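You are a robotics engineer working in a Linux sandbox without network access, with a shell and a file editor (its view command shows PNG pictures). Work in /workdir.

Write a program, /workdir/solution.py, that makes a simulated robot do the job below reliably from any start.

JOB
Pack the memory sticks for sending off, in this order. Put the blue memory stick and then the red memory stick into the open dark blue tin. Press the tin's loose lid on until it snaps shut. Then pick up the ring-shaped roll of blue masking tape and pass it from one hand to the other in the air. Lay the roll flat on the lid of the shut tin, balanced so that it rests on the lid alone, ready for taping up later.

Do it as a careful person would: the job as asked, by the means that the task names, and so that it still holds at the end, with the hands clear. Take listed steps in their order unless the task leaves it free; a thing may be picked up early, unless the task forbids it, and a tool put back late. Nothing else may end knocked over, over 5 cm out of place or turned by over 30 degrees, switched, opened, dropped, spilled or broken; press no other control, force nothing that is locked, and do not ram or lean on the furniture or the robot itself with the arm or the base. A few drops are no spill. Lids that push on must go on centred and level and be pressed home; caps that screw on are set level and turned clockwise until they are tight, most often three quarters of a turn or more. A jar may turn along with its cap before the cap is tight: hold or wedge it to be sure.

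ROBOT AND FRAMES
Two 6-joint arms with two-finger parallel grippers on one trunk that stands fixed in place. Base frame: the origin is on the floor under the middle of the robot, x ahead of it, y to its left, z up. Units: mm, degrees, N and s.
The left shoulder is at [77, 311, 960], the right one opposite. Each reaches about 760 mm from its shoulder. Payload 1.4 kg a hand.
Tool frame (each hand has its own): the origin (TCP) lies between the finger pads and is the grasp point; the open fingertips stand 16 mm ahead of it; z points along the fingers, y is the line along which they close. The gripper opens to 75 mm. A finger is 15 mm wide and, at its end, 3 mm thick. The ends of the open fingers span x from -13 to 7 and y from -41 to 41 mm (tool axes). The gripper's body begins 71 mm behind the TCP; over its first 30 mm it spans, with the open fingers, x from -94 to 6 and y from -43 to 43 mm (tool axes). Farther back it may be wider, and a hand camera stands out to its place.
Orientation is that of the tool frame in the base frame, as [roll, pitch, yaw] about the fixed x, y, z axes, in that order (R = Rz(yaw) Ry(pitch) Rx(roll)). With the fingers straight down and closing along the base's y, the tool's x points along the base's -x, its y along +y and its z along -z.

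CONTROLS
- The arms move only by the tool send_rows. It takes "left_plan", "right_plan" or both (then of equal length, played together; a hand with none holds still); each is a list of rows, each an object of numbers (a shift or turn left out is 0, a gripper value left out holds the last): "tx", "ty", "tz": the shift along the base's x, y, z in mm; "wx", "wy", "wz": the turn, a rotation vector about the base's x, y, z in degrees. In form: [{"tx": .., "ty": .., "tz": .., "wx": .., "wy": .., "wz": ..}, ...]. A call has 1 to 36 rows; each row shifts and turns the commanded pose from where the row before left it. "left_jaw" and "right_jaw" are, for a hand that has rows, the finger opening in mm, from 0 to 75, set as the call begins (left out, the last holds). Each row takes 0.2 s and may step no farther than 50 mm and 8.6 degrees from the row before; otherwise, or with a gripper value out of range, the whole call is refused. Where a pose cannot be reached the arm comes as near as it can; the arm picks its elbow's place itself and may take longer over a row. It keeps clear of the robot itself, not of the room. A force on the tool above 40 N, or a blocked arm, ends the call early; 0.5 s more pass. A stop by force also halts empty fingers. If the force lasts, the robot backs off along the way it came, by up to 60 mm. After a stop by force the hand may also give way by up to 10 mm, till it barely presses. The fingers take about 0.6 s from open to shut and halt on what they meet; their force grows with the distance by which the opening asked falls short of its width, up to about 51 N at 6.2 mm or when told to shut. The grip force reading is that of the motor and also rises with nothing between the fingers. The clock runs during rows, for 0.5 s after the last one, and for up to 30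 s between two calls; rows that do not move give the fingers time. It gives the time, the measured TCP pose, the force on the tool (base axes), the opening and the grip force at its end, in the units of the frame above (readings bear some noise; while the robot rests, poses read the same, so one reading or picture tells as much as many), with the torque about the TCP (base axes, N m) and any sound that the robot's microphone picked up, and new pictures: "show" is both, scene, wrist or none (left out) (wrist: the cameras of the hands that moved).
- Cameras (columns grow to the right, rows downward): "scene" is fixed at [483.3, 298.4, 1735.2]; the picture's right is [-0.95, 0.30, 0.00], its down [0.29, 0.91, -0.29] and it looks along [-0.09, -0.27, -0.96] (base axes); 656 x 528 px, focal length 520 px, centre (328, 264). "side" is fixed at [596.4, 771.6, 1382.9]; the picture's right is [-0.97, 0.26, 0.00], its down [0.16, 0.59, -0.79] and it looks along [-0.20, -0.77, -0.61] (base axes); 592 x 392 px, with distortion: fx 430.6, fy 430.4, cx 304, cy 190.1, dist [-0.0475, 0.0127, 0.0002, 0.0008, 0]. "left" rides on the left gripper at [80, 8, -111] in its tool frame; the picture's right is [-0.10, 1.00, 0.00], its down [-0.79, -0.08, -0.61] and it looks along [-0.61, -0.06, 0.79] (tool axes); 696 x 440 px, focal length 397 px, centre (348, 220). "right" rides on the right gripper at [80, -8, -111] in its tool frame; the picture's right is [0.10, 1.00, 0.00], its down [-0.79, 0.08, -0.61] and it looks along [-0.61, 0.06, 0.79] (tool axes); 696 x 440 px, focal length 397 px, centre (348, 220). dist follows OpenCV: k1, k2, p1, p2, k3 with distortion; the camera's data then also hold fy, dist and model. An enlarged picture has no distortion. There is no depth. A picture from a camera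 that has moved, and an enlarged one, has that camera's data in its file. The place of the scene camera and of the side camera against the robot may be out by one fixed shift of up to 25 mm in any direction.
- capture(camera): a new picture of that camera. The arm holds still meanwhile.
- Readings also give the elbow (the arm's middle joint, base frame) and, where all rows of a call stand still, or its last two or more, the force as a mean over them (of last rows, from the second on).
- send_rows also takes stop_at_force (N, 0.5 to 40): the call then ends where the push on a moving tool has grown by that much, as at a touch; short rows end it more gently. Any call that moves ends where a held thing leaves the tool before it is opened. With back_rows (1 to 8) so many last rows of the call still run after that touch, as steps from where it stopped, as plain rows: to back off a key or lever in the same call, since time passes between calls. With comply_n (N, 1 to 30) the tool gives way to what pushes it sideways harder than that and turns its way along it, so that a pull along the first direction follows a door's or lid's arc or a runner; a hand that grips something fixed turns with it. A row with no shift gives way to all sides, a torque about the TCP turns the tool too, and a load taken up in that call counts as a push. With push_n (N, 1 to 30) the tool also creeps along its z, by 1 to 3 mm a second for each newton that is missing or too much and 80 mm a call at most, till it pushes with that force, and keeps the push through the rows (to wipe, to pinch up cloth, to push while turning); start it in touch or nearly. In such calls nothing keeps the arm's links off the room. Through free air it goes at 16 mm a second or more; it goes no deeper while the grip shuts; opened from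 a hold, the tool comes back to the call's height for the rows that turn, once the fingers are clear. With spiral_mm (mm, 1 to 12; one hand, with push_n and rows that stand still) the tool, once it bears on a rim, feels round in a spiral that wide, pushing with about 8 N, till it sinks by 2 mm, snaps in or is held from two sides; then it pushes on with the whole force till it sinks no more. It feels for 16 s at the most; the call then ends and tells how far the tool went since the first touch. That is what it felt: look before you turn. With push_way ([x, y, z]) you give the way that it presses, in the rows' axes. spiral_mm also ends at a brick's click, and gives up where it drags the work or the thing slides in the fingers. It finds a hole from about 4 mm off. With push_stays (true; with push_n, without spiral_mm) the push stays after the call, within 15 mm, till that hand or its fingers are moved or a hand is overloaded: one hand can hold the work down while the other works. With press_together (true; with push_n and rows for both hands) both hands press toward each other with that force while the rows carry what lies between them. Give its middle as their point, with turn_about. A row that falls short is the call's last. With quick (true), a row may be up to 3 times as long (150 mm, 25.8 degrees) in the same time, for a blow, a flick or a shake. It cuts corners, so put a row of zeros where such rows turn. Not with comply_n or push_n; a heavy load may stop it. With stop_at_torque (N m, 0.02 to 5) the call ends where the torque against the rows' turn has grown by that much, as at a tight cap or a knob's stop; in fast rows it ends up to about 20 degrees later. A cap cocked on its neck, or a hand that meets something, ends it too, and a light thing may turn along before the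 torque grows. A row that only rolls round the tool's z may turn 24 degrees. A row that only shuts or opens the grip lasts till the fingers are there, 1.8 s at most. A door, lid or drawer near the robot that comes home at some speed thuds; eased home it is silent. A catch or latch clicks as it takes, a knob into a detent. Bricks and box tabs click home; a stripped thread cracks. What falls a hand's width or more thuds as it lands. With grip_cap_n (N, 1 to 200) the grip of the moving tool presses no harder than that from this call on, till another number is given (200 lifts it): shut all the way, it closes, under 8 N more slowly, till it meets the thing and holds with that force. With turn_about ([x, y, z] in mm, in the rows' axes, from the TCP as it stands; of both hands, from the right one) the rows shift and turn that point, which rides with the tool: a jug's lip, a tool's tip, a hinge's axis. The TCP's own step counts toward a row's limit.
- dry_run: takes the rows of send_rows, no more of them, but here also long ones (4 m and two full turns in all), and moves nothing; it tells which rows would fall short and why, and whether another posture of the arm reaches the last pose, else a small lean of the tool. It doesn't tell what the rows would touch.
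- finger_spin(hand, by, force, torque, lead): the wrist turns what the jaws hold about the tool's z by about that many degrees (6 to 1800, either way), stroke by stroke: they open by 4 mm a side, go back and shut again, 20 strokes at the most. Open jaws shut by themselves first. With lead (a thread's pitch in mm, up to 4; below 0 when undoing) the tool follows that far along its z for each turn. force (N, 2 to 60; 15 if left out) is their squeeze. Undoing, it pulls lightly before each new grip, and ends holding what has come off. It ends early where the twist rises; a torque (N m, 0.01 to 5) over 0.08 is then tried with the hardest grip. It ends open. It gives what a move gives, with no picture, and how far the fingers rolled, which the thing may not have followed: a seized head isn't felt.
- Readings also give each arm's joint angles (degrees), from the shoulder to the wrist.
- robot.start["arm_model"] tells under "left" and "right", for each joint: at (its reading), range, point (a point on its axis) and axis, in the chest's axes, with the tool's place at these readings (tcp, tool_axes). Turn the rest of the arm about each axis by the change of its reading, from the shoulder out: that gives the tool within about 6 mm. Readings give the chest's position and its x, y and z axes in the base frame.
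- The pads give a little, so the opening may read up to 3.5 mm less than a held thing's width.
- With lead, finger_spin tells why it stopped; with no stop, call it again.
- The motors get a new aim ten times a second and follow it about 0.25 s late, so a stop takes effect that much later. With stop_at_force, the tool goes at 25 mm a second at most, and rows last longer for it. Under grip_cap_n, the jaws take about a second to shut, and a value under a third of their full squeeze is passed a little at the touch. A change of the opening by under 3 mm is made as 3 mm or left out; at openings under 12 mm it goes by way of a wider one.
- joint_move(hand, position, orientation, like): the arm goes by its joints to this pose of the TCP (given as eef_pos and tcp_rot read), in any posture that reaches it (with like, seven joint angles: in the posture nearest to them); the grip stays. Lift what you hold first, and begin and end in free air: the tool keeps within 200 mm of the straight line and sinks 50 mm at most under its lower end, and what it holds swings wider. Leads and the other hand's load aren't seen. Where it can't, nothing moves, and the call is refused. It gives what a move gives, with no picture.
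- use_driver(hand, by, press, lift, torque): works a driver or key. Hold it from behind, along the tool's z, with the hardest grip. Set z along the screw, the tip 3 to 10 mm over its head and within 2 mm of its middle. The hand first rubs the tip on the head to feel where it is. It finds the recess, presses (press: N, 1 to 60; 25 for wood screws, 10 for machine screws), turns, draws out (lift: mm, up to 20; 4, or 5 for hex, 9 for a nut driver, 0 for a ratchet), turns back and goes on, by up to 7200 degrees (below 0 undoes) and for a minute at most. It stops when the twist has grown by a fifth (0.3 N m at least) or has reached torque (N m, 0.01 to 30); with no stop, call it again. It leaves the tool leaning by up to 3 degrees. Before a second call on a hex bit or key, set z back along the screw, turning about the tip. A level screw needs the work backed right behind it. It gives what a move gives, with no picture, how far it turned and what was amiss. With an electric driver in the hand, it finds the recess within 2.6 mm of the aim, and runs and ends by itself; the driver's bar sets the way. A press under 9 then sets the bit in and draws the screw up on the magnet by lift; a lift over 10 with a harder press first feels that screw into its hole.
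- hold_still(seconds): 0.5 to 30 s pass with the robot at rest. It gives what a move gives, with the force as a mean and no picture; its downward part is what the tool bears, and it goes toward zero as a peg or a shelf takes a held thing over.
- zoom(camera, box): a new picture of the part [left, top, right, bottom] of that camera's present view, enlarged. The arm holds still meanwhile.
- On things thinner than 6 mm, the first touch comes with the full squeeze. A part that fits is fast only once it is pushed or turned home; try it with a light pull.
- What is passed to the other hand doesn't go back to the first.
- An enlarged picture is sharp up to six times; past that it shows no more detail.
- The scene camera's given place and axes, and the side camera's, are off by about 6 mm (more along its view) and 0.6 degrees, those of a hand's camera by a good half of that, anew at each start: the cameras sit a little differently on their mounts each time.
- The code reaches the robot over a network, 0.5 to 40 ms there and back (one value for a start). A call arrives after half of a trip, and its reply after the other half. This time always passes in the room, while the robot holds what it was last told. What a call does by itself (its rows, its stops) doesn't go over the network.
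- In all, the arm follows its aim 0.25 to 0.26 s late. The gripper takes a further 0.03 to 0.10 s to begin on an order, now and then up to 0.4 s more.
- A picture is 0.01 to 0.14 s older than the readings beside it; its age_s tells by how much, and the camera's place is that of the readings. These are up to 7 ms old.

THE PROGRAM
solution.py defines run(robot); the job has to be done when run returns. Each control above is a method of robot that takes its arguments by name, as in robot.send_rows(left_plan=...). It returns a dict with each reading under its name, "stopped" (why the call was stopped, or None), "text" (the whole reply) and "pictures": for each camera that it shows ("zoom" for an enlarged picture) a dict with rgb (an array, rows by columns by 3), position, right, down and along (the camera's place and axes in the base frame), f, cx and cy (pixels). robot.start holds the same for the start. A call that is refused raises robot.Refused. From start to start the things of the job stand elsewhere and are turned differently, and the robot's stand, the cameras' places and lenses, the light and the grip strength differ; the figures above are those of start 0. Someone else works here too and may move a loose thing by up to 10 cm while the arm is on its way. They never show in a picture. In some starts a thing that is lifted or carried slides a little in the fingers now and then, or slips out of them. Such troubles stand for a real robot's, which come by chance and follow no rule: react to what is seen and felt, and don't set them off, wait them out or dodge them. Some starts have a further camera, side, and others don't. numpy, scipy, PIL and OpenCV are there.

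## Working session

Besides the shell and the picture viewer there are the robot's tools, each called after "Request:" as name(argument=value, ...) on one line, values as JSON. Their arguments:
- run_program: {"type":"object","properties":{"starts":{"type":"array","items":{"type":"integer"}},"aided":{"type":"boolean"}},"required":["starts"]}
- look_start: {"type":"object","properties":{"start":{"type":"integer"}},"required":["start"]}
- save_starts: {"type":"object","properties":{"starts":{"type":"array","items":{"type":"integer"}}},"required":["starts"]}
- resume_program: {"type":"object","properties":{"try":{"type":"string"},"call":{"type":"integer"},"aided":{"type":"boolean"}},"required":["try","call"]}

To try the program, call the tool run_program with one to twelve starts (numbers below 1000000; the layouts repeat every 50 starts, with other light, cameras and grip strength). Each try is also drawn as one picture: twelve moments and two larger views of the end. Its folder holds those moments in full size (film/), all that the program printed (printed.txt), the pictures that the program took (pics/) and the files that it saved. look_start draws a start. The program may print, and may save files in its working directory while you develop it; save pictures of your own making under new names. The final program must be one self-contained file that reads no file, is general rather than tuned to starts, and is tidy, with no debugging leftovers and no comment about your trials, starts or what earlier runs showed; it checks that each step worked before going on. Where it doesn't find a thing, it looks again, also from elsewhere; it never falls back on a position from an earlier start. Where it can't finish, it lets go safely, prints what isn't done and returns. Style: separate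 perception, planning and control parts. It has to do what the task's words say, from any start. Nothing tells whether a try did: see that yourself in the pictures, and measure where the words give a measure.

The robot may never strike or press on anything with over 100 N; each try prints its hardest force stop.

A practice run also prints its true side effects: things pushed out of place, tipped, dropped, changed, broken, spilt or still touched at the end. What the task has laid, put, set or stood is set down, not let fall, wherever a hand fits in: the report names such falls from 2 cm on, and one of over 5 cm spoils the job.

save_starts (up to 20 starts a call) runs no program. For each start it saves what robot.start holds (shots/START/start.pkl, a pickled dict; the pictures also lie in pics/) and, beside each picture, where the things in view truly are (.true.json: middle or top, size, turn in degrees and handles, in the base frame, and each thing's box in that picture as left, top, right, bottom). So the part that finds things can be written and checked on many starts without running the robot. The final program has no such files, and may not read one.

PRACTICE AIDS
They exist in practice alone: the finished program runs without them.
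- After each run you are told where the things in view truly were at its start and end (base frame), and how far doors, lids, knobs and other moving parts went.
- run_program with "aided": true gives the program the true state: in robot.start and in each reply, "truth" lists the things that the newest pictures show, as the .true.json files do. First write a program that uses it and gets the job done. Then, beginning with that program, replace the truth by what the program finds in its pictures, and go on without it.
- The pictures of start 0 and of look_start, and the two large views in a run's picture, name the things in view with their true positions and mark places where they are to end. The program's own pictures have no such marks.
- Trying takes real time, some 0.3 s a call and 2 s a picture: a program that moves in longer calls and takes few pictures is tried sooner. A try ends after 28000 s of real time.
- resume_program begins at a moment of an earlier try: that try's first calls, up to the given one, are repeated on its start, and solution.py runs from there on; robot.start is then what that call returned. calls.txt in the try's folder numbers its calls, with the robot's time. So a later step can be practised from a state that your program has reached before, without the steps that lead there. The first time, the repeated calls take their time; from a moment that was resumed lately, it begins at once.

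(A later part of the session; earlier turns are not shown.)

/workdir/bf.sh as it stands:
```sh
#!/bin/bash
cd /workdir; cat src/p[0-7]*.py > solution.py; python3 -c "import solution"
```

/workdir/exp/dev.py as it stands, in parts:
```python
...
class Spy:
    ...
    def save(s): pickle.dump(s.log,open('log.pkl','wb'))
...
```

```bash
cd /workdir; cat src/p7_job.py
```

```text
# ======================================================================================
# Control: handling things
# ======================================================================================

class Worker:
    """Looks at, picks, places, presses and passes things, and checks each move."""

    OVERSHOOT = 3.0         # by which a hand aims below what it is to touch

    def __init__(self, robot):
        self.world = World(robot.start)
        self.eyes = Eyes(robot, self.world)
        self.planner = Planner(self.world)
        self.arms = {hand: Arm(robot, self.world, hand, self.note_stop) for hand in HANDS}
        self.holding = None             # the transfer under way and where its thing was taken from
        self.least_lean = 10            # of the taker's hand away from the giver's
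        self.lid_lead = np.zeros(3)     # makes up for the way the hand yields as the lid meets the rim

    def note_stop(self):
        """A stop resets the commands of both arms to about where they are."""
        for hand, arm in self.arms.items():
            arm.command, arm.astray = self.world.readings[hand], True

    def park(self, *hands):
        for hand in hands:
            goal = self.planner.parked(hand)
            if length(difference(goal, self.arms[hand].tool)[:3]) > 40:
                self.arms[hand].move(goal, pace=45)

    def take_turn(self, hand):
        self.park(*[other for other in HANDS if other != hand])
        return self.arms[hand]

    def overviews(self):
        """Views of the desk, the handiest first."""
        self.park(*HANDS)
        for camera in self.world.fixed_cameras:
            yield self.eyes.view(camera)
        for hand in HANDS:
            for viewpoint in self.planner.sweep(hand):
                self.take_turn(hand).move(viewpoint)
                yield self.eyes.view(hand)

    def check_hold(self, arm):
        """Fails if the fingers have shut past the width of what they are to hold."""
        load = self.world.load(arm.hand)
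        if load and arm.opening < self.holding[0].grip.width - 8:
            self.world.forget(load)
            raise StepFailed(f"the {load} has slipped out of the {arm.hand} hand")

    def look(self, arm):
        """Takes a picture with a hand's camera and measures the hand's load or its fingers."""
        self.check_hold(arm)
        view, load = self.eyes.view(arm.hand), self.world.load(arm.hand)
        if load:
            view.measure(load, 15)
        else:
            view.measure_fingers()
        return view

    def confirm(self, view, name):
        """Measures a thing, which may have been moved; fails if it isn't anywhere near."""
        if not view.measure(name, 120):
            self.world.forget(name)
            raise StepFailed(f"the {name} is not where it was")
        return view

    def inspect(self, hand, name):
        arm = self.take_turn(hand)
        arm.move(self.planner.viewpoint(hand, name), opening=OPEN)
        return self.confirm(self.look(arm), name)

    def travel(self, arm, goal, opening=None):
        """Moves a hand across the desk, lifting it first if it or its load hangs low."""
        if arm.headroom() < CARRY_HEIGHT - 8 and length(difference(goal, arm.tool)[:2]) > 50:
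            self.rise(arm)
        arm.move(goal, opening=opening)

    def hover(self, arm, tool, opening):
        """Brings a hand just over a pose, and gives its offset from there.

        It always comes by the same way, so that the play in its joints stays the same.
        """
        planner, hand = self.planner, arm.hand
        aside = planner.run_up(hand, tool)
        offset = aside + (0, 0, planner.hover_height(hand, tool, opening))
        self.travel(arm, planner.over(hand, shifted(tool, 2 * aside)), None if self.world.load(hand) else opening)
        arm.move(planner.within_reach(hand, shifted(tool, offset)), pace=12)
        return offset

    def come_down(self, arm, goal, name, opening, blind=False):
        """Lowers a hand to goal(), which follows from a last look at its load and at a thing, if one is named.

        Unless it may go blind, it stays up and returns False if the thing doesn't show.
        """
        for _ in range(3):
            offset = self.hover(arm, goal(), opening)
            view = self.look(arm)
            if name and not view.measure(name, 12) and not blind:
                return False
            miss = difference(self.planner.within_reach(arm.hand, shifted(goal(), offset)), arm.tool)
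            if length(miss[:2]) < 3.5 and length(miss[3:]) < 3:
                break
        if name == "tin" and self.world.load(arm.hand):     # the load is lined up before it passes the rim
            arm.move(raised(goal(), 20), pace=5)
        arm.move(raised(goal(), -self.OVERSHOOT), pace=5)
        if arm.tool[2, 3] > goal()[2, 3] + 5:
            raise StepFailed(f"the {arm.hand} hand met something on its way down")
        return True

    def rise(self, arm):
        goal = self.planner.over(arm.hand, arm.tool)
        if goal[2, 3] > arm.tool[2, 3] + 5 and arm.tool[2, 3] < self.world.desk() + 150:
            arm.move(goal, pace=15)

    def draw_back(self, arm):
        """Takes an empty hand out of the roll and away from the other hand."""
        clear = arm.tool @ pose((0, 0, -60))
        for goal in (clear, shifted(clear, (0, 70 * SIDES[arm.hand], 0))):
            arm.move(self.planner.within_reach(arm.hand, goal), pace=15)
        self.park(arm.hand)

    def grasp(self, arm, name, grip, lean=0):
        """Shuts the fingers on a thing; if they lean against it, they stay wider."""
        arm.set_jaw(0, grip_cap_n=grip.force)
        if not -4.5 < arm.opening - grip.width < 8 + lean / 4:
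            arm.set_jaw(grip.opening)
            raise StepFailed(f"the {arm.hand} hand did not get hold of the {name}")

    def pick(self, plan):
        world, arm, name, grip = self.world, self.arms[plan.hand], plan.name, plan.grip
        origin = world.frame(name)
        if not self.come_down(arm, lambda: world.frame(name) @ grip.tool, name, grip.opening):
            raise StepFailed(f"the {name} is not under the hand")
        self.grasp(arm, name, grip)
        held = inverse(arm.tool) @ world.frame(name)
        held[1, 3] = inverse(grip.tool)[1, 3]       # the fingers have centred it
        world.put(name, arm.tool @ held, arm.hand, LOOSE)
        self.holding = plan, origin
        self.rise(arm)
        self.look(arm)

    def aim(self, plan):
        """Looks past a held thing at its bearer, and gives the transfer to the best goal there."""
        world, planner, arm, name = self.world, self.planner, self.arms[plan.hand], plan.name
        self.travel(arm, planner.beside(plan.hand, name, planner.end_of(plan)))
        view = self.confirm(self.look(arm), plan.bearer)
        for stick in STICKS:
            if name in STICKS and world.bearer(stick) == "tin":
                world.loosen(stick, NUDGED)
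                view.measure(stick, 30)
        plan = planner.complete([planner.as_held(plan)], planner.layout(), plan.bearer, GOALS[name], planner.TIGHT, -1)
        if plan is None:
            raise StepFailed(f"the {name} cannot be put in its place as it is held")
        return plan

    def lower(self, plan, blind=False):
        in_sight = "tin" if plan.name in STICKS and plan.bearer == "tin" else None      # a larger load hides its bearer
        return self.come_down(self.arms[plan.hand], lambda: self.planner.end_of(plan), in_sight,
                              release_opening(plan.name, plan.grip), blind)

    def bring(self, plan):
        """Lowers a held thing onto its bearer, and gives the transfer as it was done."""
        for last_try in (False, False, True):
            plan = plan if plan.bearer == "desk" else self.aim(plan)
            if self.lower(plan, blind=last_try):
                break
        return plan

    def release(self, plan):
        world, arm = self.world, self.arms[plan.hand]
        landed, level = world.frame(plan.name), (world.frame(plan.bearer) @ plan.goal)[2, 3]
        arm.set_jaw(release_opening(plan.name, plan.grip))
        world.put(plan.name, flat_pose(*landed[:2, 3], level, yaw_of(landed)), plan.bearer,
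                  LOOSE if plan.bearer == "shut tin" else NUDGED)
        self.rise(arm)

    def set_on(self, plan):
        """Sets the lid on the tin's rim. It hides the tin by then, so the last look is from just beside."""
        planner, arm = self.planner, self.arms[plan.hand]
        self.hover(arm, planner.just_beside(arm.hand, planner.end_of(plan)), plan.grip.opening)
        if not self.look(arm).measure("tin", 12):
            self.aim(plan)
        self.lower(plan)

    def press(self, plan):
        """Sets the lid down till it lies as aimed, and presses harder and harder; tells if it was heard to snap."""
        world, arm = self.world, self.arms[plan.hand]
        for tolerance in (1.5, 1.8, 2.2):
            self.set_on(replace(plan, goal=shifted(plan.goal, self.lid_lead)))
            self.eyes.view(arm.hand).measure("lid", 15)
            miss = (inverse(world.frame("tin")) @ world.frame("lid") - plan.goal)[:3, 3] * (1, 1, 0)
            self.lid_lead = np.clip(self.lid_lead - 0.5 * miss, -4, 4)
            as_aimed = length(miss) < tolerance
            for force in (6, 12, 17, 21) if as_aimed else ():
                if "snap" in arm.sounds or not arm.push_down(force):
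                    break
            arm.push_down(1)
            if "snap" in arm.sounds:
                return True
            world.loosen("tin", NUDGED)
            world.loosen("lid", SLIPPED / 3)
            self.rise(arm)
            if as_aimed:
                break
        return False

    def press_on(self, plan):
        """Presses the lid on, still holding it; where it won't snap, the aim is varied a little."""
        self.arms[plan.hand].sounds, self.lid_lead = "", np.zeros(3)
        for offset in ((0, 0), (0, 0), (2, 0), (-2, 0), (0, 2), (0, -2)):
            plan = self.aim(plan)
            if self.press(replace(plan, goal=shifted(plan.goal, (*offset, 0)))):
                return plan
        raise StepFailed("the lid did not snap")

    def take_over(self, taker, plan, lean):
        """Closes the taker's fingers on the wall of the roll that the giver holds out."""
        def goal(way):
            return self.world.frame("roll") @ self.planner.taking(plan, lean) @ pose((0, 0, -way))

        for way in (55, 32, 32):
            taker.move(self.planner.within_reach(taker.hand, goal(way)), pace=25, opening=plan.then.grip.opening)
            if not self.look(taker).measure("roll", 30):
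                raise StepFailed("the roll is not to be seen from the other hand")
        taker.move(goal(0), pace=7)
        self.grasp(taker, "roll", plan.then.grip, lean)

    def hand_over(self, plan):
        """Passes the roll in the air, the same face up: the giver lets go only when the taker has hold of it."""
        world, planner = self.world, self.planner
        giver, taker = self.arms[plan.hand], self.arms[plan.then.hand]
        giving, lean = planner.meeting(plan, self.least_lean)
        self.travel(giver, giving)
        self.look(giver)
        waiting = world.frame("roll") @ planner.taking(plan, lean) @ pose((0, 0, -55))
        taker.move(planner.within_reach(taker.hand, shifted(waiting, (0, 60 * SIDES[taker.hand], 0))))
        try:
            self.take_over(taker, plan, lean)
        except StepFailed:
            self.least_lean = min(self.least_lean + 4, 20)
            raise
        giver.set_jaw(60)
        world.put("roll", taker.tool @ inverse(plan.then.grip.tool), taker.hand, 2 * LOOSE)
        self.holding, planner.taker = (plan.then, self.holding[1]), taker.hand
        self.draw_back(giver)
        self.look(taker)

    def put_down(self, arm):
        """Sets a hand's load on a free spot or, if that fails, on whatever is below it."""
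        world, load = self.world, self.world.load(arm.hand)
        try:
            self.rise(arm)
            self.look(arm)
            self.release(self.bring(self.planner.set_aside(*self.holding)))
        except StepFailed:
            arm.send(arm.path_to(raised(arm.tool, -arm.headroom()), 8), stop_at_force=12)
            arm.set_jaw(OPEN)
            world.forget(load)
            raise

    def free_hands(self):
        """After a failure: draws the empty hands back, and then sets down what is still held."""
        for arm in sorted(self.arms.values(), key=lambda arm: bool(self.world.load(arm.hand))):
            self.check_hold(arm)
            if self.world.load(arm.hand):
                self.put_down(arm)
            elif length(difference(*map(self.world.tool, HANDS))[:3]) < 200:
                self.draw_back(arm)
            self.rise(arm)
            self.park(arm.hand)


# ======================================================================================
# The job
# ======================================================================================

class Job:
    """Takes the steps in their order, and takes a step anew from what is then seen if it fails."""

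    STEPS = {"blue stick": "putting the blue memory stick into the tin",
             "red stick": "putting the red memory stick into the tin",
             "lid": "pressing the lid shut",
             "roll": "passing the roll over and laying it on the lid"}

    def __init__(self, robot):
        self.worker = Worker(robot)
        self.world, self.planner = self.worker.world, self.worker.planner
        self.done = set()
        self.last_hand = None

    def to_do(self):
        self.done -= {name for name in self.done if self.world.bearer(name) == "desk"}
        return [name for name in self.STEPS if name not in self.done]

    def perches(self, name):
        """Places (pose, bearer) above the desk where a thing may have come to lie once things have been moved."""
        world, bearer, places = self.world, BEARERS.get(name), []
        if bearer in world.anchors:
            places.append((raised(world.frame(bearer), GOALS[name][0][2, 3]), bearer))
        if name in STICKS and "lid" in world.anchors:
            places.append((raised(world.frame("lid"), SHAPES["lid"].size[2]), "desk"))
        return places if self.last_hand else []

    def locate(self, needed):
        """Seeks whatever has been lost track of, from one view after another till the needed things are found."""
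        world, eyes = self.world, self.worker.eyes
        names = ("shut tin", "roll") if "lid" in self.done else ("roll", "lid", "tin", *STICKS)
        for view in self.worker.overviews():
            for name in names:
                if name not in world.anchors:
                    eyes.find(name, view, self.perches(name))
            if all(name in world.anchors for name in needed):
                self.planner.is_free = eyes.free_desk(next(self.worker.overviews()))
                return
        raise StepFailed("not found: " + ", ".join(name for name in needed if name not in world.anchors))

    def check(self, name):
        """Looks whether a thing lies in or on its bearer as it should; if not, it counts as lying about."""
        world, worker = self.world, self.worker
        view = worker.inspect(self.planner.nearest_hand(name), "tin" if name in STICKS else name)
        if name == "roll":
            view.measure("shut tin", 35)
        if not view.measure(name, 30):
            world.forget(name)
            self.locate([name])
        frame = world.on_bearer(name)
        x, y, z = carry(frame, SHAPES[name].body).T
        inside = outside_by(x, y, 88, 53, 9.5).max() < 3 and z.max() < 17
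        balanced = length(frame[:2, 3]) < 8 and tilt_of(frame) < 5
        if world.bearer(name) == "desk" or not (name in STICKS and inside or name == "roll" and balanced):
            world.put(name, world.frame(name), "desk", LOOSE)
            raise StepFailed(f"the {name} does not sit as it should")
        self.done.add(name)

    def carry_out(self, plan):
        world, worker = self.world, self.worker
        worker.pick(plan)
        if plan.then:
            worker.hand_over(plan)
            plan = plan.then
        self.last_hand = plan.hand
        if plan.name == "lid" and plan.bearer == "tin":
            plan = worker.press_on(plan)
            self.done.add("lid")
            worker.release(plan)
            lid = world.frame("lid")
            world.forget("tin")
            world.put("shut tin", flat_pose(*lid[:2, 3], world.desk(), yaw_of(lid)), "desk", ROUGH)
        else:
            worker.release(worker.bring(plan))

    def advance(self):
        """Does what is due next."""
        world, worker, names = self.world, self.worker, self.to_do()
        needed = [names[0], BEARERS[names[0]]]
        if any(name not in world.anchors for name in needed):
            self.locate(needed)
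        elif self.last_hand is None:
            self.last_hand = self.planner.nearest_hand("tin")
            worker.inspect(self.last_hand, "tin")
        elif world.bearer(names[0]) != "desk":
            self.check(names[0])
        else:
            plan = self.planner.next_transfer(names)
            if plan is None:
                world.forget(names[0])
                raise StepFailed(f"no way was found to move the {names[0]}")
            planned_at = world.frame(plan.name)
            worker.inspect(plan.hand, plan.name)
            if length(difference(world.frame(plan.name), planned_at)) < 12:
                self.carry_out(plan)

    @staticmethod
    def attempt(action, *arguments):
        try:
            action(*arguments)
        except (StepFailed, np.linalg.LinAlgError) as trouble:
            print(f"Trouble: {trouble}.")
            return False
        return True

    def run(self):
        failures = 0
        for _ in range(80):
            if not self.to_do() or failures > 10:
                break
            if not self.attempt(self.advance):
                failures += 1
                any(self.attempt(self.worker.free_hands) for _ in range(3))
        for hand in HANDS:
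            self.attempt(self.worker.park, hand)
        for name in self.to_do():
            print(f"Not done: {self.STEPS[name]}.")


def run(robot):
    Job(robot).run()
```

```bash
cd /workdir; ./bf.sh; cp solution.py final_v2.py; grep -n "truth\|open(\|pickle\|imwrite" solution.py; md5sum solution.py; wc -l solution.py
```

```text
bbede79dd82df1c1369a933deaac0c8a  solution.py
1863 solution.py
```

Request:
run_program(starts=[40,41,42,43,44,45,46,47,48,49])

```text
start 40: the program ran to its end; ended at 302 s after 185 calls; force stops 0; side effects: none; picture: runs/043_start40/film.png
truly, at the start (base frame, mm): memory stick middle [500.0, 98.0, 754.0], turned 0.0 degrees; tin middle [438.0, -41.0, 758.0], turned -42.0 degrees; memory stick middle [510.0, -262.0, 754.0], turned 0.0 degrees; masking tape middle [542.0, 338.0, 762.0], turned 138.0 degrees; tin lid middle [510.0, -180.0, 751.0], turned 0.0 degrees; patch lead plug middle [685.0, 110.0, 756.0], turned 112.0 degrees; patch lead plug middle [685.0, 0.0, 756.0], turned -112.0 degrees; field recorder stop key middle [700.0, 246.0, 790.0], slid to -0.0 (shut 0.0, open 2.0)
truly, at the end (base frame, mm): memory stick middle [444.0, -34.0, 758.0], turned -135.0 degrees; tin middle [438.0, -41.0, 758.0], turned -44.0 degrees; memory stick middle [427.0, -50.0, 758.0], turned 47.0 degrees; masking tape middle [436.0, -43.0, 783.0], turned 177.0 degrees; tin lid middle [438.0, -41.0, 769.0], turned -42.0 degrees
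truly, parts that move: field recorder stop key slides from 0 (shut) to 2 (open) mm: -0 at the start, -0 to -0 on the way, -0 at the end; top pedestal drawer slides from 0 (shut) to 455 (open) mm: 0 at the start, 0 to 0 on the way, 0 at the end; recorder level wheel turns from 0 (shut) to 270 (open) degrees: 135 at the start, 135 to 135 on the way, 135 at the end; field recorder record key slides from 0 (shut) to 2 (open) mm: -0 at the start, -0 to -0 on the way, -0 at the end; recorder power switch slides from 0 (shut) to 8 (open) mm: 0 at the start, 0 to 0 on the way, 0 at the end; copy station switch turns from -12 (shut) to 12 (open) degrees: -12 at the start, -12 to -12 on the way, -12 at the end
Trouble: the left arm was stopped: stopped in row 7 (left hand): the held thing left the tool; the commanded pose is now the measured one.
Trouble: the roll has slipped out of the left hand.
Trouble: the left arm was stopped: stopped in row 7 (left hand): the held thing left the tool; the commanded pose is now the measured one.
Trouble: the roll has slipped out of the left hand.

start 41: the program ran to its end; ended at 250 s after 152 calls; force stops 0; side effects: none; picture: runs/043_start41/film.png
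truly, at the start (base frame, mm): memory stick middle [500.0, 98.0, 754.0], turned 0.0 degrees; tin middle [505.0, -21.0, 758.0], turned 100.0 degrees; memory stick middle [510.0, -262.0, 754.0], turned 0.0 degrees; masking tape middle [450.0, 266.0, 762.0], turned -92.0 degrees; tin lid middle [510.0, -180.0, 751.0], turned 0.0 degrees; patch lead plug middle [685.0, 0.0, 756.0], turned -112.0 degrees; memory card middle [670.0, 467.0, 772.0], turned -90.0 degrees; memory card middle [670.0, 501.0, 772.0], turned -90.0 degrees; memory card middle [670.0, 433.0, 772.0], turned -90.0 degrees
truly, at the end (base frame, mm): memory stick middle [491.0, -18.0, 758.0], turned 11.0 degrees; tin middle [505.0, -17.0, 758.0], turned 100.0 degrees; memory stick middle [516.0, -17.0, 758.0], turned 10.0 degrees; masking tape middle [502.0, -19.0, 783.0], turned -68.0 degrees; tin lid middle [505.0, -17.0, 769.0], turned 100.0 degrees
truly, parts that move: recorder level wheel turns from 0 (shut) to 270 (open) degrees: 135 at the start, 135 to 135 on the way, 135 at the end; top pedestal drawer slides from 0 (shut) to 455 (open) mm: 0 at the start, 0 to 0 on the way, 0 at the end; field recorder stop key slides from 0 (shut) to 2 (open) mm: -0 at the start, -0 to -0 on the way, -0 at the end; field recorder record key slides from 0 (shut) to 2 (open) mm: -0 at the start, -0 to -0 on the way, -0 at the end; recorder power switch slides from 0 (shut) to 8 (open) mm: 0 at the start, 0 to 0 on the way, 0 at the end; test key slides from 0 (shut) to 2 (open) mm: -0 at the start, -0 to -0 on the way, -0 at the end

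start 42: the program ran to its end; ended at 234 s after 139 calls; force stops 0; side effects: none; picture: runs/043_start42/film.png
truly, at the start (base frame, mm): memory stick middle [450.0, 48.0, 754.0], turned 0.0 degrees; tin middle [428.0, -129.0, 758.0], turned 76.0 degrees; memory stick middle [460.0, -312.0, 754.0], turned 0.0 degrees; masking tape middle [527.0, 199.0, 762.0], turned 113.0 degrees; tin lid middle [460.0, -230.0, 751.0], turned 0.0 degrees; memory card middle [620.0, 417.0, 772.0], turned -90.0 degrees; memory card middle [620.0, 451.0, 772.0], turned -90.0 degrees; memory card middle [620.0, 383.0, 772.0], turned -90.0 degrees; patch lead plug middle [635.0, -50.0, 756.0], turned -112.0 degrees; memory card middle [620.0, 349.0, 772.0], turned -90.0 degrees; card rack middle [620.0, 400.0, 759.0], turned -90.0 degrees; solid state drive middle [594.0, 630.0, 808.0], turned -90.0 degrees; recorder power switch middle [652.0, 272.0, 792.0], slid to 0.0 (shut 0.0, open 8.0); solid state drive middle [630.0, 630.0, 808.0], turned -90.0 degrees; patch lead plug middle [635.0, 60.0, 756.0], turned 112.0 degrees; field recorder record key middle [650.0, 228.0, 790.0], slid to -0.0 (shut 0.0, open 2.0)
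truly, at the end (base frame, mm): memory stick middle [417.0, -129.0, 758.0], turned -13.0 degrees; tin middle [429.0, -131.0, 758.0], turned 77.0 degrees; memory stick middle [442.0, -132.0, 758.0], turned -13.0 degrees; masking tape middle [428.0, -133.0, 783.0], turned 125.0 degrees; tin lid middle [429.0, -131.0, 769.0], turned 76.0 degrees; solid state drive middle [594.0, 630.0, 808.0], turned -90.0 degrees; memory card middle [620.0, 451.0, 772.0], turned -90.0 degrees; memory card middle [620.0, 417.0, 772.0], turned -90.0 degrees; memory card middle [620.0, 383.0, 772.0], turned -90.0 degrees; card rack middle [620.0, 400.0, 759.0], turned -90.0 degrees; memory card middle [620.0, 349.0, 772.0], turned -90.0 degrees
truly, parts that move: recorder power switch slides from 0 (shut) to 8 (open) mm: 0 at the start, 0 to 0 on the way, 0 at the end; field recorder record key slides from 0 (shut) to 2 (open) mm: -0 at the start, -0 to -0 on the way, -0 at the end; recorder level wheel turns from 0 (shut) to 270 (open) degrees: 135 at the start, 135 to 135 on the way, 135 at the end; field recorder stop key slides from 0 (shut) to 2 (open) mm: -0 at the start, -0 to -0 on the way, -0 at the end; test key slides from 0 (shut) to 2 (open) mm: -0 at the start, -0 to -0 on the way, -0 at the end

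start 43: the program ran to its end; ended at 228 s after 135 calls; force stops 0; side effects: none; picture: runs/043_start43/film.png
truly, at the start (base frame, mm): memory stick middle [500.0, 98.0, 754.0], turned 0.0 degrees; tin middle [424.0, -1.0, 758.0], turned -22.0 degrees; memory stick middle [510.0, -262.0, 754.0], turned 0.0 degrees; masking tape middle [435.0, 255.0, 762.0], turned -15.0 degrees; tin lid middle [510.0, -180.0, 751.0], turned 0.0 degrees; memory card middle [670.0, 467.0, 772.0], turned -90.0 degrees; memory card middle [670.0, 433.0, 772.0], turned -90.0 degrees; memory card middle [670.0, 501.0, 772.0], turned -90.0 degrees; memory card middle [670.0, 399.0, 772.0], turned -90.0 degrees; card rack middle [670.0, 450.0, 759.0], turned -90.0 degrees
truly, at the end (base frame, mm): memory stick middle [428.0, 9.0, 758.0], turned -112.0 degrees; tin middle [425.0, -3.0, 758.0], turned -23.0 degrees; memory stick middle [422.0, -18.0, 758.0], turned 68.0 degrees; masking tape middle [426.0, -4.0, 783.0], turned 18.0 degrees; tin lid middle [425.0, -3.0, 769.0], turned -22.0 degrees
truly, parts that move: top pedestal drawer slides from 0 (shut) to 455 (open) mm: 0 at the start, 0 to 0 on the way, 0 at the end; recorder level wheel turns from 0 (shut) to 270 (open) degrees: 135 at the start, 135 to 135 on the way, 135 at the end; field recorder stop key slides from 0 (shut) to 2 (open) mm: -0 at the start, -0 to -0 on the way, -0 at the end; field recorder record key slides from 0 (shut) to 2 (open) mm: -0 at the start, -0 to -0 on the way, -0 at the end; recorder power switch slides from 0 (shut) to 8 (open) mm: 0 at the start, 0 to 0 on the way, 0 at the end; tester switch turns from -12 (shut) to 12 (open) degrees: -12 at the start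, -12 to -12 on the way, -12 at the end; test key slides from 0 (shut) to 2 (open) mm: -0 at the start, -0 to -0 on the way, -0 at the end

start 44: the program ran to its end; ended at 253 s after 148 calls; force stops 0; side effects: none; picture: runs/043_start44/film.png
truly, at the start (base frame, mm): memory stick middle [450.0, 98.0, 754.0], turned 0.0 degrees; tin middle [380.0, -24.0, 758.0], turned -146.0 degrees; memory stick middle [460.0, -262.0, 754.0], turned 0.0 degrees; masking tape middle [453.0, 306.0, 762.0], turned -16.0 degrees; tin lid middle [460.0, -180.0, 751.0], turned 0.0 degrees; patch lead plug middle [635.0, 110.0, 756.0], turned 112.0 degrees; patch lead plug middle [635.0, 0.0, 756.0], turned -112.0 degrees; field recorder stop key middle [650.0, 246.0, 790.0], slid to -0.0 (shut 0.0, open 2.0); field recorder record key middle [650.0, 278.0, 790.0], slid to -0.0 (shut 0.0, open 2.0); recorder level wheel middle [670.0, 216.0, 771.0], turned to 135.0 degrees (shut 0.0, open 270.0); patch lead middle [674.0, 57.0, 753.0]; recorder power switch middle [652.0, 322.0, 792.0], slid to 0.0 (shut 0.0, open 8.0)
truly, at the end (base frame, mm): memory stick middle [372.0, -12.0, 758.0], turned -57.0 degrees; tin middle [380.0, -24.0, 758.0], turned -146.0 degrees; memory stick middle [386.0, -37.0, 758.0], turned -56.0 degrees; masking tape middle [380.0, -26.0, 783.0], turned 20.0 degrees; tin lid middle [380.0, -24.0, 769.0], turned 35.0 degrees; memory card middle [620.0, 467.0, 772.0], turned -90.0 degrees; memory card middle [620.0, 433.0, 772.0], turned -90.0 degrees; memory card middle [620.0, 501.0, 772.0], turned -90.0 degrees; memory card middle [620.0, 399.0, 772.0], turned -90.0 degrees; card rack middle [620.0, 450.0, 759.0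], turned -90.0 degrees; solid state drive middle [594.0, 680.0, 808.0], turned -90.0 degrees; recorder power switch middle [652.0, 322.0, 792.0], slid to 0.0 (shut 0.0, open 8.0)
truly, parts that move: field recorder stop key slides from 0 (shut) to 2 (open) mm: -0 at the start, -0 to -0 on the way, -0 at the end; field recorder record key slides from 0 (shut) to 2 (open) mm: -0 at the start, -0 to -0 on the way, -0 at the end; recorder level wheel turns from 0 (shut) to 270 (open) degrees: 135 at the start, 135 to 135 on the way, 135 at the end; recorder power switch slides from 0 (shut) to 8 (open) mm: 0 at the start, 0 to 0 on the way, 0 at the end; top pedestal drawer slides from 0 (shut) to 455 (open) mm: 0 at the start, 0 to 0 on the way, 0 at the end; test key slides from 0 (shut) to 2 (open) mm: -0 at the start, -0 to -0 on the way, -0 at the end
Trouble: the right arm was stopped: stopped in row 3 (right hand): the held thing left the tool; the commanded pose is now the measured one.
Trouble: the red stick has slipped out of the right hand.

start 45: the program ran to its end; ended at 274 s after 165 calls; force stops 0; side effects: none; picture: runs/043_start45/film.png
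truly, at the start (base frame, mm): memory stick middle [500.0, 98.0, 754.0], turned 0.0 degrees; tin middle [531.0, -84.0, 758.0], turned 115.0 degrees; memory stick middle [510.0, -262.0, 754.0], turned 0.0 degrees; masking tape middle [495.0, 330.0, 762.0], turned -138.0 degrees; tin lid middle [510.0, -180.0, 751.0], turned 0.0 degrees; memory card middle [670.0, 433.0, 772.0], turned -90.0 degrees; memory card middle [670.0, 467.0, 772.0], turned -90.0 degrees; memory card middle [670.0, 399.0, 772.0], turned -90.0 degrees; memory card middle [670.0, 501.0, 772.0], turned -90.0 degrees; card rack middle [670.0, 450.0, 759.0], turned -90.0 degrees
truly, at the end (base frame, mm): memory stick middle [527.0, -93.0, 758.0], turned 22.0 degrees; tin middle [538.0, -88.0, 758.0], turned 114.0 degrees; memory stick middle [547.0, -86.0, 758.0], turned 23.0 degrees; masking tape middle [539.0, -90.0, 783.0], turned -125.0 degrees; tin lid middle [538.0, -88.0, 769.0], turned 116.0 degrees
truly, parts that move: top pedestal drawer slides from 0 (shut) to 455 (open) mm: 0 at the start, 0 to 0 on the way, 0 at the end; recorder level wheel turns from 0 (shut) to 270 (open) degrees: 135 at the start, 135 to 135 on the way, 135 at the end; field recorder stop key slides from 0 (shut) to 2 (open) mm: -0 at the start, -0 to -0 on the way, -0 at the end; field recorder record key slides from 0 (shut) to 2 (open) mm: -0 at the start, -0 to -0 on the way, -0 at the end; recorder power switch slides from 0 (shut) to 8 (open) mm: 0 at the start, 0 to 0 on the way, 0 at the end; test key slides from 0 (shut) to 2 (open) mm: -0 at the start, -0 to -0 on the way, -0 at the end; middle pedestal drawer slides from 0 (shut) to 455 (open) mm: 0 at the start, 0 to 0 on the way, 0 at the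 end; tester switch turns from -12 (shut) to 12 (open) degrees: -12 at the start, -12 to -12 on the way, -12 at the end
Trouble: the right hand met something on its way down.

start 46: the program ran to its end; ended at 335 s after 163 calls; force stops 0; side effects: none; picture: runs/043_start46/film.png
truly, at the start (base frame, mm): memory stick middle [550.0, 148.0, 754.0], turned 0.0 degrees; tin middle [582.0, 19.0, 758.0], turned -163.0 degrees; memory stick middle [560.0, -212.0, 754.0], turned 0.0 degrees; masking tape middle [506.0, 296.0, 762.0], turned -158.0 degrees; tin lid middle [560.0, -130.0, 751.0], turned 0.0 degrees; patch lead plug middle [735.0, 160.0, 756.0], turned 112.0 degrees
truly, at the end (base frame, mm): memory stick middle [546.0, 30.0, 758.0], turned -96.0 degrees; tin middle [546.0, 19.0, 758.0], turned 177.0 degrees; memory stick middle [544.0, 11.0, 758.0], turned 87.0 degrees; masking tape middle [544.0, 18.0, 783.0], turned -137.0 degrees; tin lid middle [546.0, 19.0, 769.0], turned -4.0 degrees
truly, parts that move: recorder level wheel turns from 0 (shut) to 270 (open) degrees: 135 at the start, 135 to 135 on the way, 135 at the end; field recorder stop key slides from 0 (shut) to 2 (open) mm: -0 at the start, -0 to -0 on the way, -0 at the end; field recorder record key slides from 0 (shut) to 2 (open) mm: -0 at the start, -0 to -0 on the way, -0 at the end; top pedestal drawer slides from 0 (shut) to 455 (open) mm: 0 at the start, 0 to 0 on the way, 0 at the end; recorder power switch slides from 0 (shut) to 8 (open) mm: 0 at the start, 0 to 0 on the way, 0 at the end; test key slides from 0 (shut) to 2 (open) mm: -0 at the start, -0 to -0 on the way, -0 at the end; tester switch turns from -12 (shut) to 12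 (open) degrees: -12 at the start, -12 to -12 on the way, -12 at the end
Trouble: the right arm was stopped: stopped in row 7 (right hand): the held thing left the tool; the commanded pose is now the measured one.
Trouble: the tin has slipped out of the right hand.

start 47: the program ran to its end; ended at 241 s after 139 calls; force stops 0; side effects: none; picture: runs/043_start47/film.png
truly, at the start (base frame, mm): memory stick middle [450.0, 48.0, 754.0], turned 0.0 degrees; tin middle [502.0, -132.0, 758.0], turned 28.0 degrees; memory stick middle [460.0, -312.0, 754.0], turned 0.0 degrees; masking tape middle [471.0, 183.0, 762.0], turned -35.0 degrees; tin lid middle [460.0, -230.0, 751.0], turned 0.0 degrees; memory card middle [620.0, 417.0, 772.0], turned -90.0 degrees; memory card middle [620.0, 383.0, 772.0], turned -90.0 degrees; memory card middle [620.0, 451.0, 772.0], turned -90.0 degrees; memory card middle [620.0, 349.0, 772.0], turned -90.0 degrees; card rack middle [620.0, 400.0, 759.0], turned -90.0 degrees; recorder power switch middle [652.0, 272.0, 792.0], slid to 0.0 (shut 0.0, open 8.0); patch lead plug middle [635.0, -50.0, 756.0], turned -112.0 degrees; field recorder record key middle [650.0, 228.0, 790.0], slid to -0.0 (shut 0.0, open 2.0)
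truly, at the end (base frame, mm): memory stick middle [494.0, -124.0, 758.0], turned -62.0 degrees; tin middle [503.0, -132.0, 758.0], turned 29.0 degrees; memory stick middle [508.0, -142.0, 758.0], turned 118.0 degrees; masking tape middle [503.0, -133.0, 783.0], turned -18.0 degrees; tin lid middle [503.0, -132.0, 769.0], turned 27.0 degrees
truly, parts that move: recorder power switch slides from 0 (shut) to 8 (open) mm: 0 at the start, 0 to 0 on the way, 0 at the end; field recorder record key slides from 0 (shut) to 2 (open) mm: -0 at the start, -0 to -0 on the way, -0 at the end; top pedestal drawer slides from 0 (shut) to 455 (open) mm: 0 at the start, 0 to 0 on the way, 0 at the end; recorder level wheel turns from 0 (shut) to 270 (open) degrees: 135 at the start, 135 to 135 on the way, 135 at the end; field recorder stop key slides from 0 (shut) to 2 (open) mm: -0 at the start, -0 to -0 on the way, -0 at the end; test key slides from 0 (shut) to 2 (open) mm: -0 at the start, -0 to -0 on the way, -0 at the end; tester switch turns from -12 (shut) to 12 (open) degrees: -12 at the start, -12 to -12 on the way, -12 at the end; middle pedestal drawer slides from 0 (shut) to 455 (open) mm: 0 at the start, 0 to 0 on the way, 0 at the end
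Trouble: the right hand did not get hold of the blue stick.

start 48: the program ran to its end; ended at 307 s after 152 calls; force stops 0; side effects: none; picture: runs/043_start48/film.png
truly, at the start (base frame, mm): memory stick middle [550.0, 148.0, 754.0], turned 0.0 degrees; tin middle [566.0, 36.0, 758.0], turned -146.0 degrees; memory stick middle [560.0, -212.0, 754.0], turned 0.0 degrees; masking tape middle [516.0, 337.0, 762.0], turned -154.0 degrees; tin lid middle [560.0, -130.0, 751.0], turned 0.0 degrees
truly, at the end (base frame, mm): memory stick middle [499.0, 45.0, 758.0], turned -76.0 degrees; tin middle [505.0, 35.0, 758.0], turned -167.0 degrees; memory stick middle [508.0, 22.0, 758.0], turned 104.0 degrees; masking tape middle [504.0, 30.0, 783.0], turned -131.0 degrees; tin lid middle [505.0, 35.0, 769.0], turned 13.0 degrees
truly, parts that move: recorder level wheel turns from 0 (shut) to 270 (open) degrees: 135 at the start, 135 to 135 on the way, 135 at the end; field recorder stop key slides from 0 (shut) to 2 (open) mm: -0 at the start, -0 to -0 on the way, -0 at the end; field recorder record key slides from 0 (shut) to 2 (open) mm: -0 at the start, -0 to -0 on the way, -0 at the end; top pedestal drawer slides from 0 (shut) to 455 (open) mm: 0 at the start, 0 to 0 on the way, 0 at the end; recorder power switch slides from 0 (shut) to 8 (open) mm: 0 at the start, 0 to 0 on the way, 0 at the end; test key slides from 0 (shut) to 2 (open) mm: -0 at the start, -0 to -0 on the way, -0 at the end

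start 49: the program ran to its end; ended at 205 s after 129 calls; force stops 0; side effects: none; picture: runs/043_start49/film.png
truly, at the start (base frame, mm): memory stick middle [450.0, 48.0, 754.0], turned 0.0 degrees; tin middle [414.0, -61.0, 758.0], turned -58.0 degrees; memory stick middle [460.0, -312.0, 754.0], turned 0.0 degrees; masking tape middle [483.0, 248.0, 762.0], turned -49.0 degrees; tin lid middle [460.0, -230.0, 751.0], turned 0.0 degrees; patch lead plug middle [635.0, 60.0, 756.0], turned 112.0 degrees; field recorder stop key middle [650.0, 196.0, 790.0], slid to -0.0 (shut 0.0, open 2.0); field recorder record key middle [650.0, 228.0, 790.0], slid to -0.0 (shut 0.0, open 2.0); patch lead plug middle [635.0, -50.0, 756.0], turned -112.0 degrees; recorder level wheel middle [670.0, 166.0, 771.0], turned to 135.0 degrees (shut 0.0, open 270.0); recorder power switch middle [652.0, 272.0, 792.0], slid to 0.0 (shut 0.0, open 8.0); patch lead middle [674.0, 7.0, 753.0]; memory card middle [620.0, 349.0, 772.0], turned -90.0 degrees; field recorder middle [718.0, 230.0, 769.0], turned -90.0 degrees
truly, at the end (base frame, mm): memory stick middle [407.0, -69.0, 758.0], turned 34.0 degrees; tin middle [418.0, -62.0, 758.0], turned -57.0 degrees; memory stick middle [428.0, -55.0, 758.0], turned 32.0 degrees; masking tape middle [417.0, -65.0, 783.0], turned -20.0 degrees; tin lid middle [418.0, -62.0, 769.0], turned -57.0 degrees; memory card middle [620.0, 451.0, 772.0], turned -90.0 degrees; memory card middle [620.0, 417.0, 772.0], turned -90.0 degrees; memory card middle [620.0, 383.0, 772.0], turned -90.0 degrees; card rack middle [620.0, 400.0, 759.0], turned -90.0 degrees; memory card middle [620.0, 349.0, 772.0], turned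 -90.0 degrees
truly, parts that move: field recorder stop key slides from 0 (shut) to 2 (open) mm: -0 at the start, -0 to -0 on the way, -0 at the end; field recorder record key slides from 0 (shut) to 2 (open) mm: -0 at the start, -0 to -0 on the way, -0 at the end; recorder level wheel turns from 0 (shut) to 270 (open) degrees: 135 at the start, 135 to 135 on the way, 135 at the end; recorder power switch slides from 0 (shut) to 8 (open) mm: 0 at the start, 0 to 0 on the way, 0 at the end; top pedestal drawer slides from 0 (shut) to 455 (open) mm: 0 at the start, 0 to 0 on the way, 0 at the end; test key slides from 0 (shut) to 2 (open) mm: -0 at the start, -0 to -0 on the way, -0 at the end
```

View /workdir/runs/043_start40/film.png

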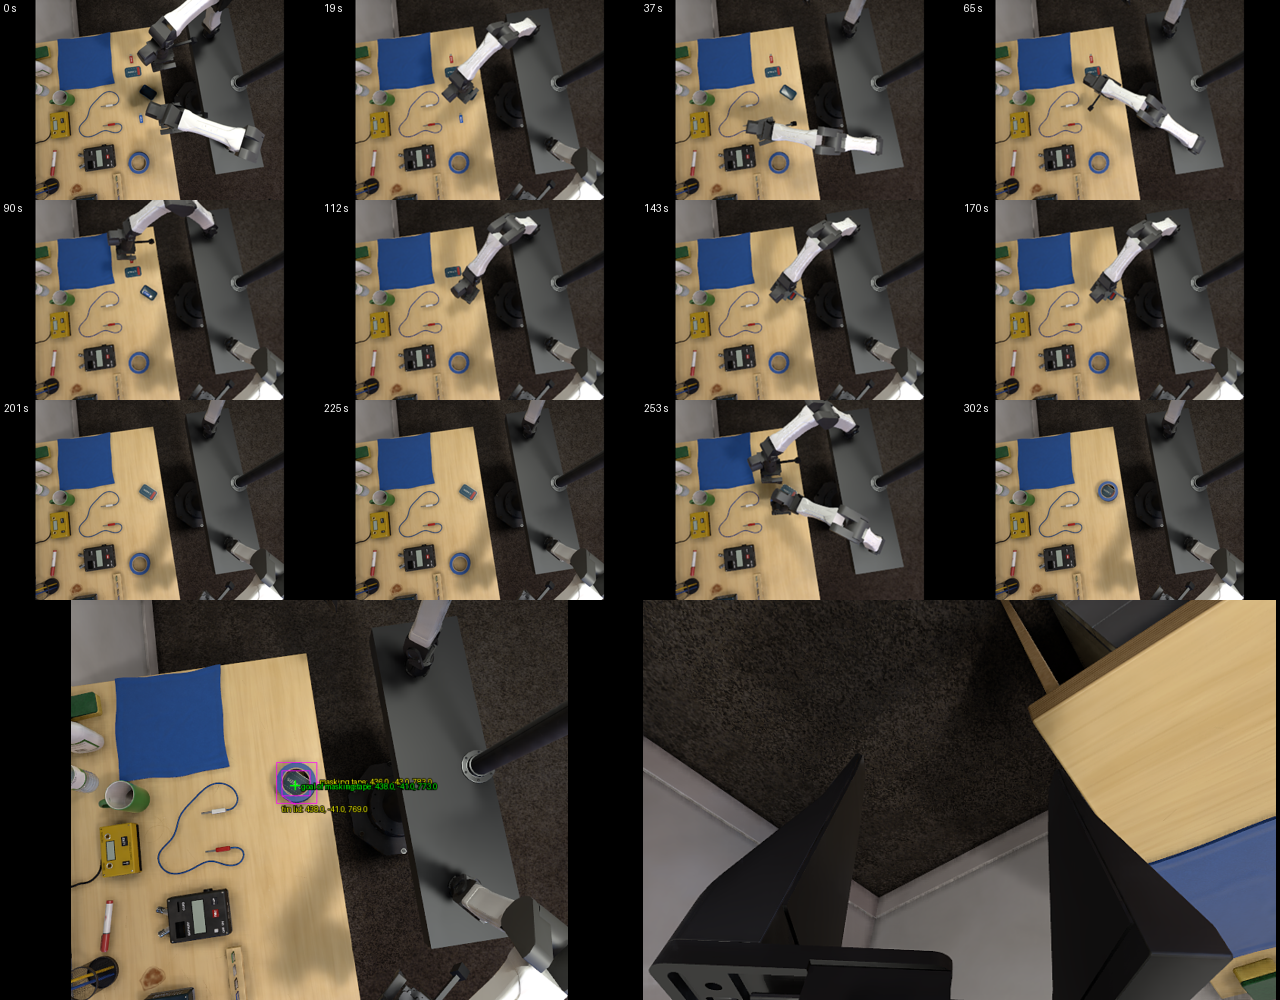

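View /workdir/runs/043_start46/film.png

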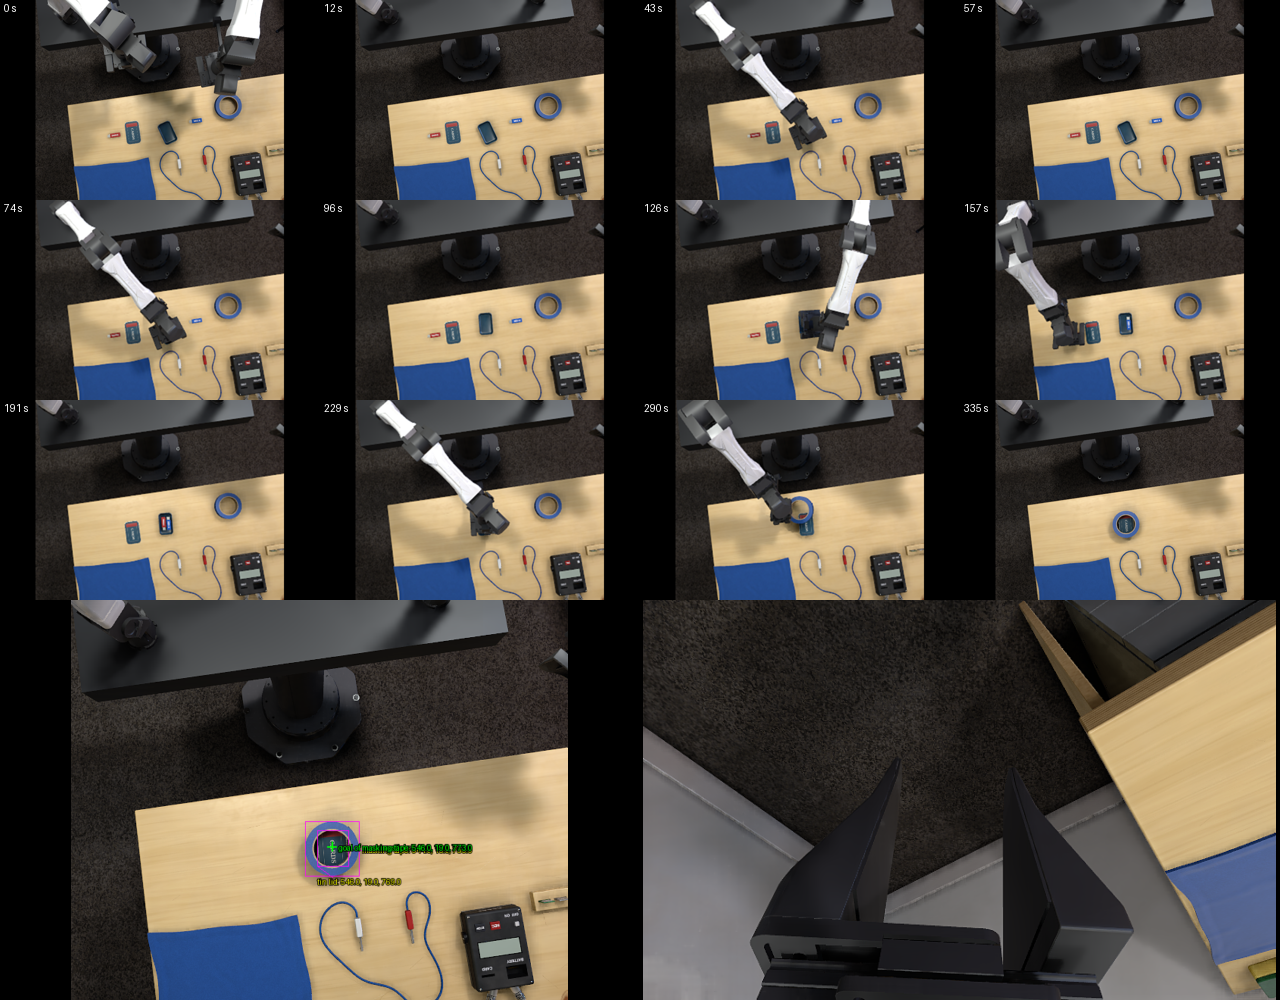

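```bash
cd /workdir; for s in 40 41 42 43 44 45 46 47 48 49; do echo "== $s"; ls runs/043_start$s | tr '\n' ' '; echo; cat runs/043_start$s/printed.txt | cut -c1-160; done; head -30 runs/043_start45/calls.txt | cut -c1-220
```

```text
== 40
calls.txt film film.png pics printed.txt solution.py 
Trouble: the left arm was stopped: stopped in row 7 (left hand): the held thing left the tool; the commanded pose is now the measured one.
Trouble: the roll has slipped out of the left hand.
Trouble: the left arm was stopped: stopped in row 7 (left hand): the held thing left the tool; the commanded pose is now the measured one.
Trouble: the roll has slipped out of the left hand.
== 41
calls.txt film film.png pics printed.txt solution.py 
== 42
calls.txt film film.png pics printed.txt solution.py 
== 43
calls.txt film film.png pics printed.txt solution.py 
== 44
calls.txt film film.png pics printed.txt solution.py 
Trouble: the right arm was stopped: stopped in row 3 (right hand): the held thing left the tool; the commanded pose is now the measured one.
Trouble: the red stick has slipped out of the right hand.
== 45
calls.txt film film.png pics printed.txt solution.py 
Trouble: the right hand met something on its way down.
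== 46
calls.txt film film.png pics printed.txt solution.py 
Trouble: the right arm was stopped: stopped in row 7 (right hand): the held thing left the tool; the commanded pose is now the measured one.
Trouble: the tin has slipped out of the right hand.
== 47
calls.txt film film.png pics printed.txt solution.py 
Trouble: the right hand did not get hold of the blue stick.
== 48
calls.txt film film.png pics printed.txt solution.py 
== 49
calls.txt film film.png pics printed.txt solution.py 
1 3.9 s send_rows
2 4.0 s capture
3 4.1 s zoom
4 4.9 s zoom
5 5.6 s zoom
6 7.1 s zoom
7 7.4 s zoom
8 7.8 s zoom
9 8.2 s zoom
10 9.8 s zoom
11 10.2 s capture
12 16.4 s send_rows
13 16.5 s capture
14 19.6 s send_rows
15 19.7 s capture
16 23.4 s send_rows
17 25.1 s send_rows
18 25.1 s capture
19 27.8 s send_rows
20 30.2 s send_rows
21 32.1 s send_rows
22 32.2 s capture
23 35.4 s send_rows
24 35.5 s capture
25 36.8 s send_rows
26 38.4 s send_rows
27 38.4 s capture
28 41.6 s send_rows
29 43.1 s send_rows
30 43.1 s capture
```

```bash
cd /workdir; cat > t54.py <<'E'
import glob
from PIL import Image, ImageDraw
W,H=348,220
m=Image.new("RGB",(W*4,H*3))
for k,s in enumerate(range(40,50)):
    f=sorted(glob.glob(f"runs/043_start{s}/pics/*.png")+glob.glob(f"runs/043_start{s}/pics/*.jpg"))
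    print(s,len(f),f[-1])
    im=Image.open(f[-1]).convert("RGB").resize((W,H)); ImageDraw.Draw(im).text((4,4),str(s),fill=(255,0,0))
    m.paste(im,((k%4)*W,(k//4)*H))
m.save("/tmp/ends.png")
E
python3 t54.py; ls runs/043_start45/pics | grep -v json | tr '\n' ' '; echo; ls runs/043_start47/pics | grep -v json | tr '\n' ' '
```

```text
40 64 runs/043_start40/pics/216_right.png
41 56 runs/043_start41/pics/181_right.png
42 52 runs/043_start42/pics/167_right.png
43 48 runs/043_start43/pics/161_right.png
44 53 runs/043_start44/pics/176_right.png
45 59 runs/043_start45/pics/196_right.png
46 55 runs/043_start46/pics/193_left.png
47 50 runs/043_start47/pics/166_right.png
48 51 runs/043_start48/pics/182_left.png
49 48 runs/043_start49/pics/156_right.png
000_left.png 000_right.png 000_scene.png 000_side.png 002_scene.png 003_zoom.png 004_zoom.png 005_zoom.png 006_zoom.png 007_zoom.png 008_zoom.png 009_zoom.png 010_zoom.png 012_scene.png 015_right.png 017_right.png 021_right.png 026_right.png 029_right.png 032_right.png 036_right.png 044_right.png 046_right.png 050_right.png 054_right.png 059_right.png 061_right.png 065_right.png 070_right.png 074_right.png 083_right.png 087_right.png 092_right.png 094_right.png 098_right.png 105_right.png 107_right.png 111_right.png 116_right.png 118_right.png 123_right.png 126_right.png 128_right.png 134_right.png 137_right.png 140_right.png 150_left.png 153_left.png 158_left.png 160_left.png 164_right.png 166_right.png 168_right.png 177_right.png 179_right.png 183_right.png 187_right.png 190_right.png 196_right.png 
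000_left.png 000_right.png 000_scene.png 000_side.png 004_scene.png 005_zoom.png 006_zoom.png 007_zoom.png 008_zoom.png 009_zoom.png 010_scene.png 013_right.png 015_right.png 018_right.png 022_right.png 025_right.png 036_right.png 038_right.png 042_right.png 045_right.png 050_right.png 053_right.png 056_right.png 064_right.png 067_right.png 070_right.png 075_right.png 078_right.png 081_right.png 089_right.png 091_right.png 094_right.png 099_right.png 101_right.png 105_right.png 108_right.png 110_right.png 120_left.png 124_left.png 127_left.png 130_left.png 135_left.png 137_left.png 141_right.png 143_right.png 145_right.png 153_right.png 156_right.png 160_right.png 166_right.png 
```

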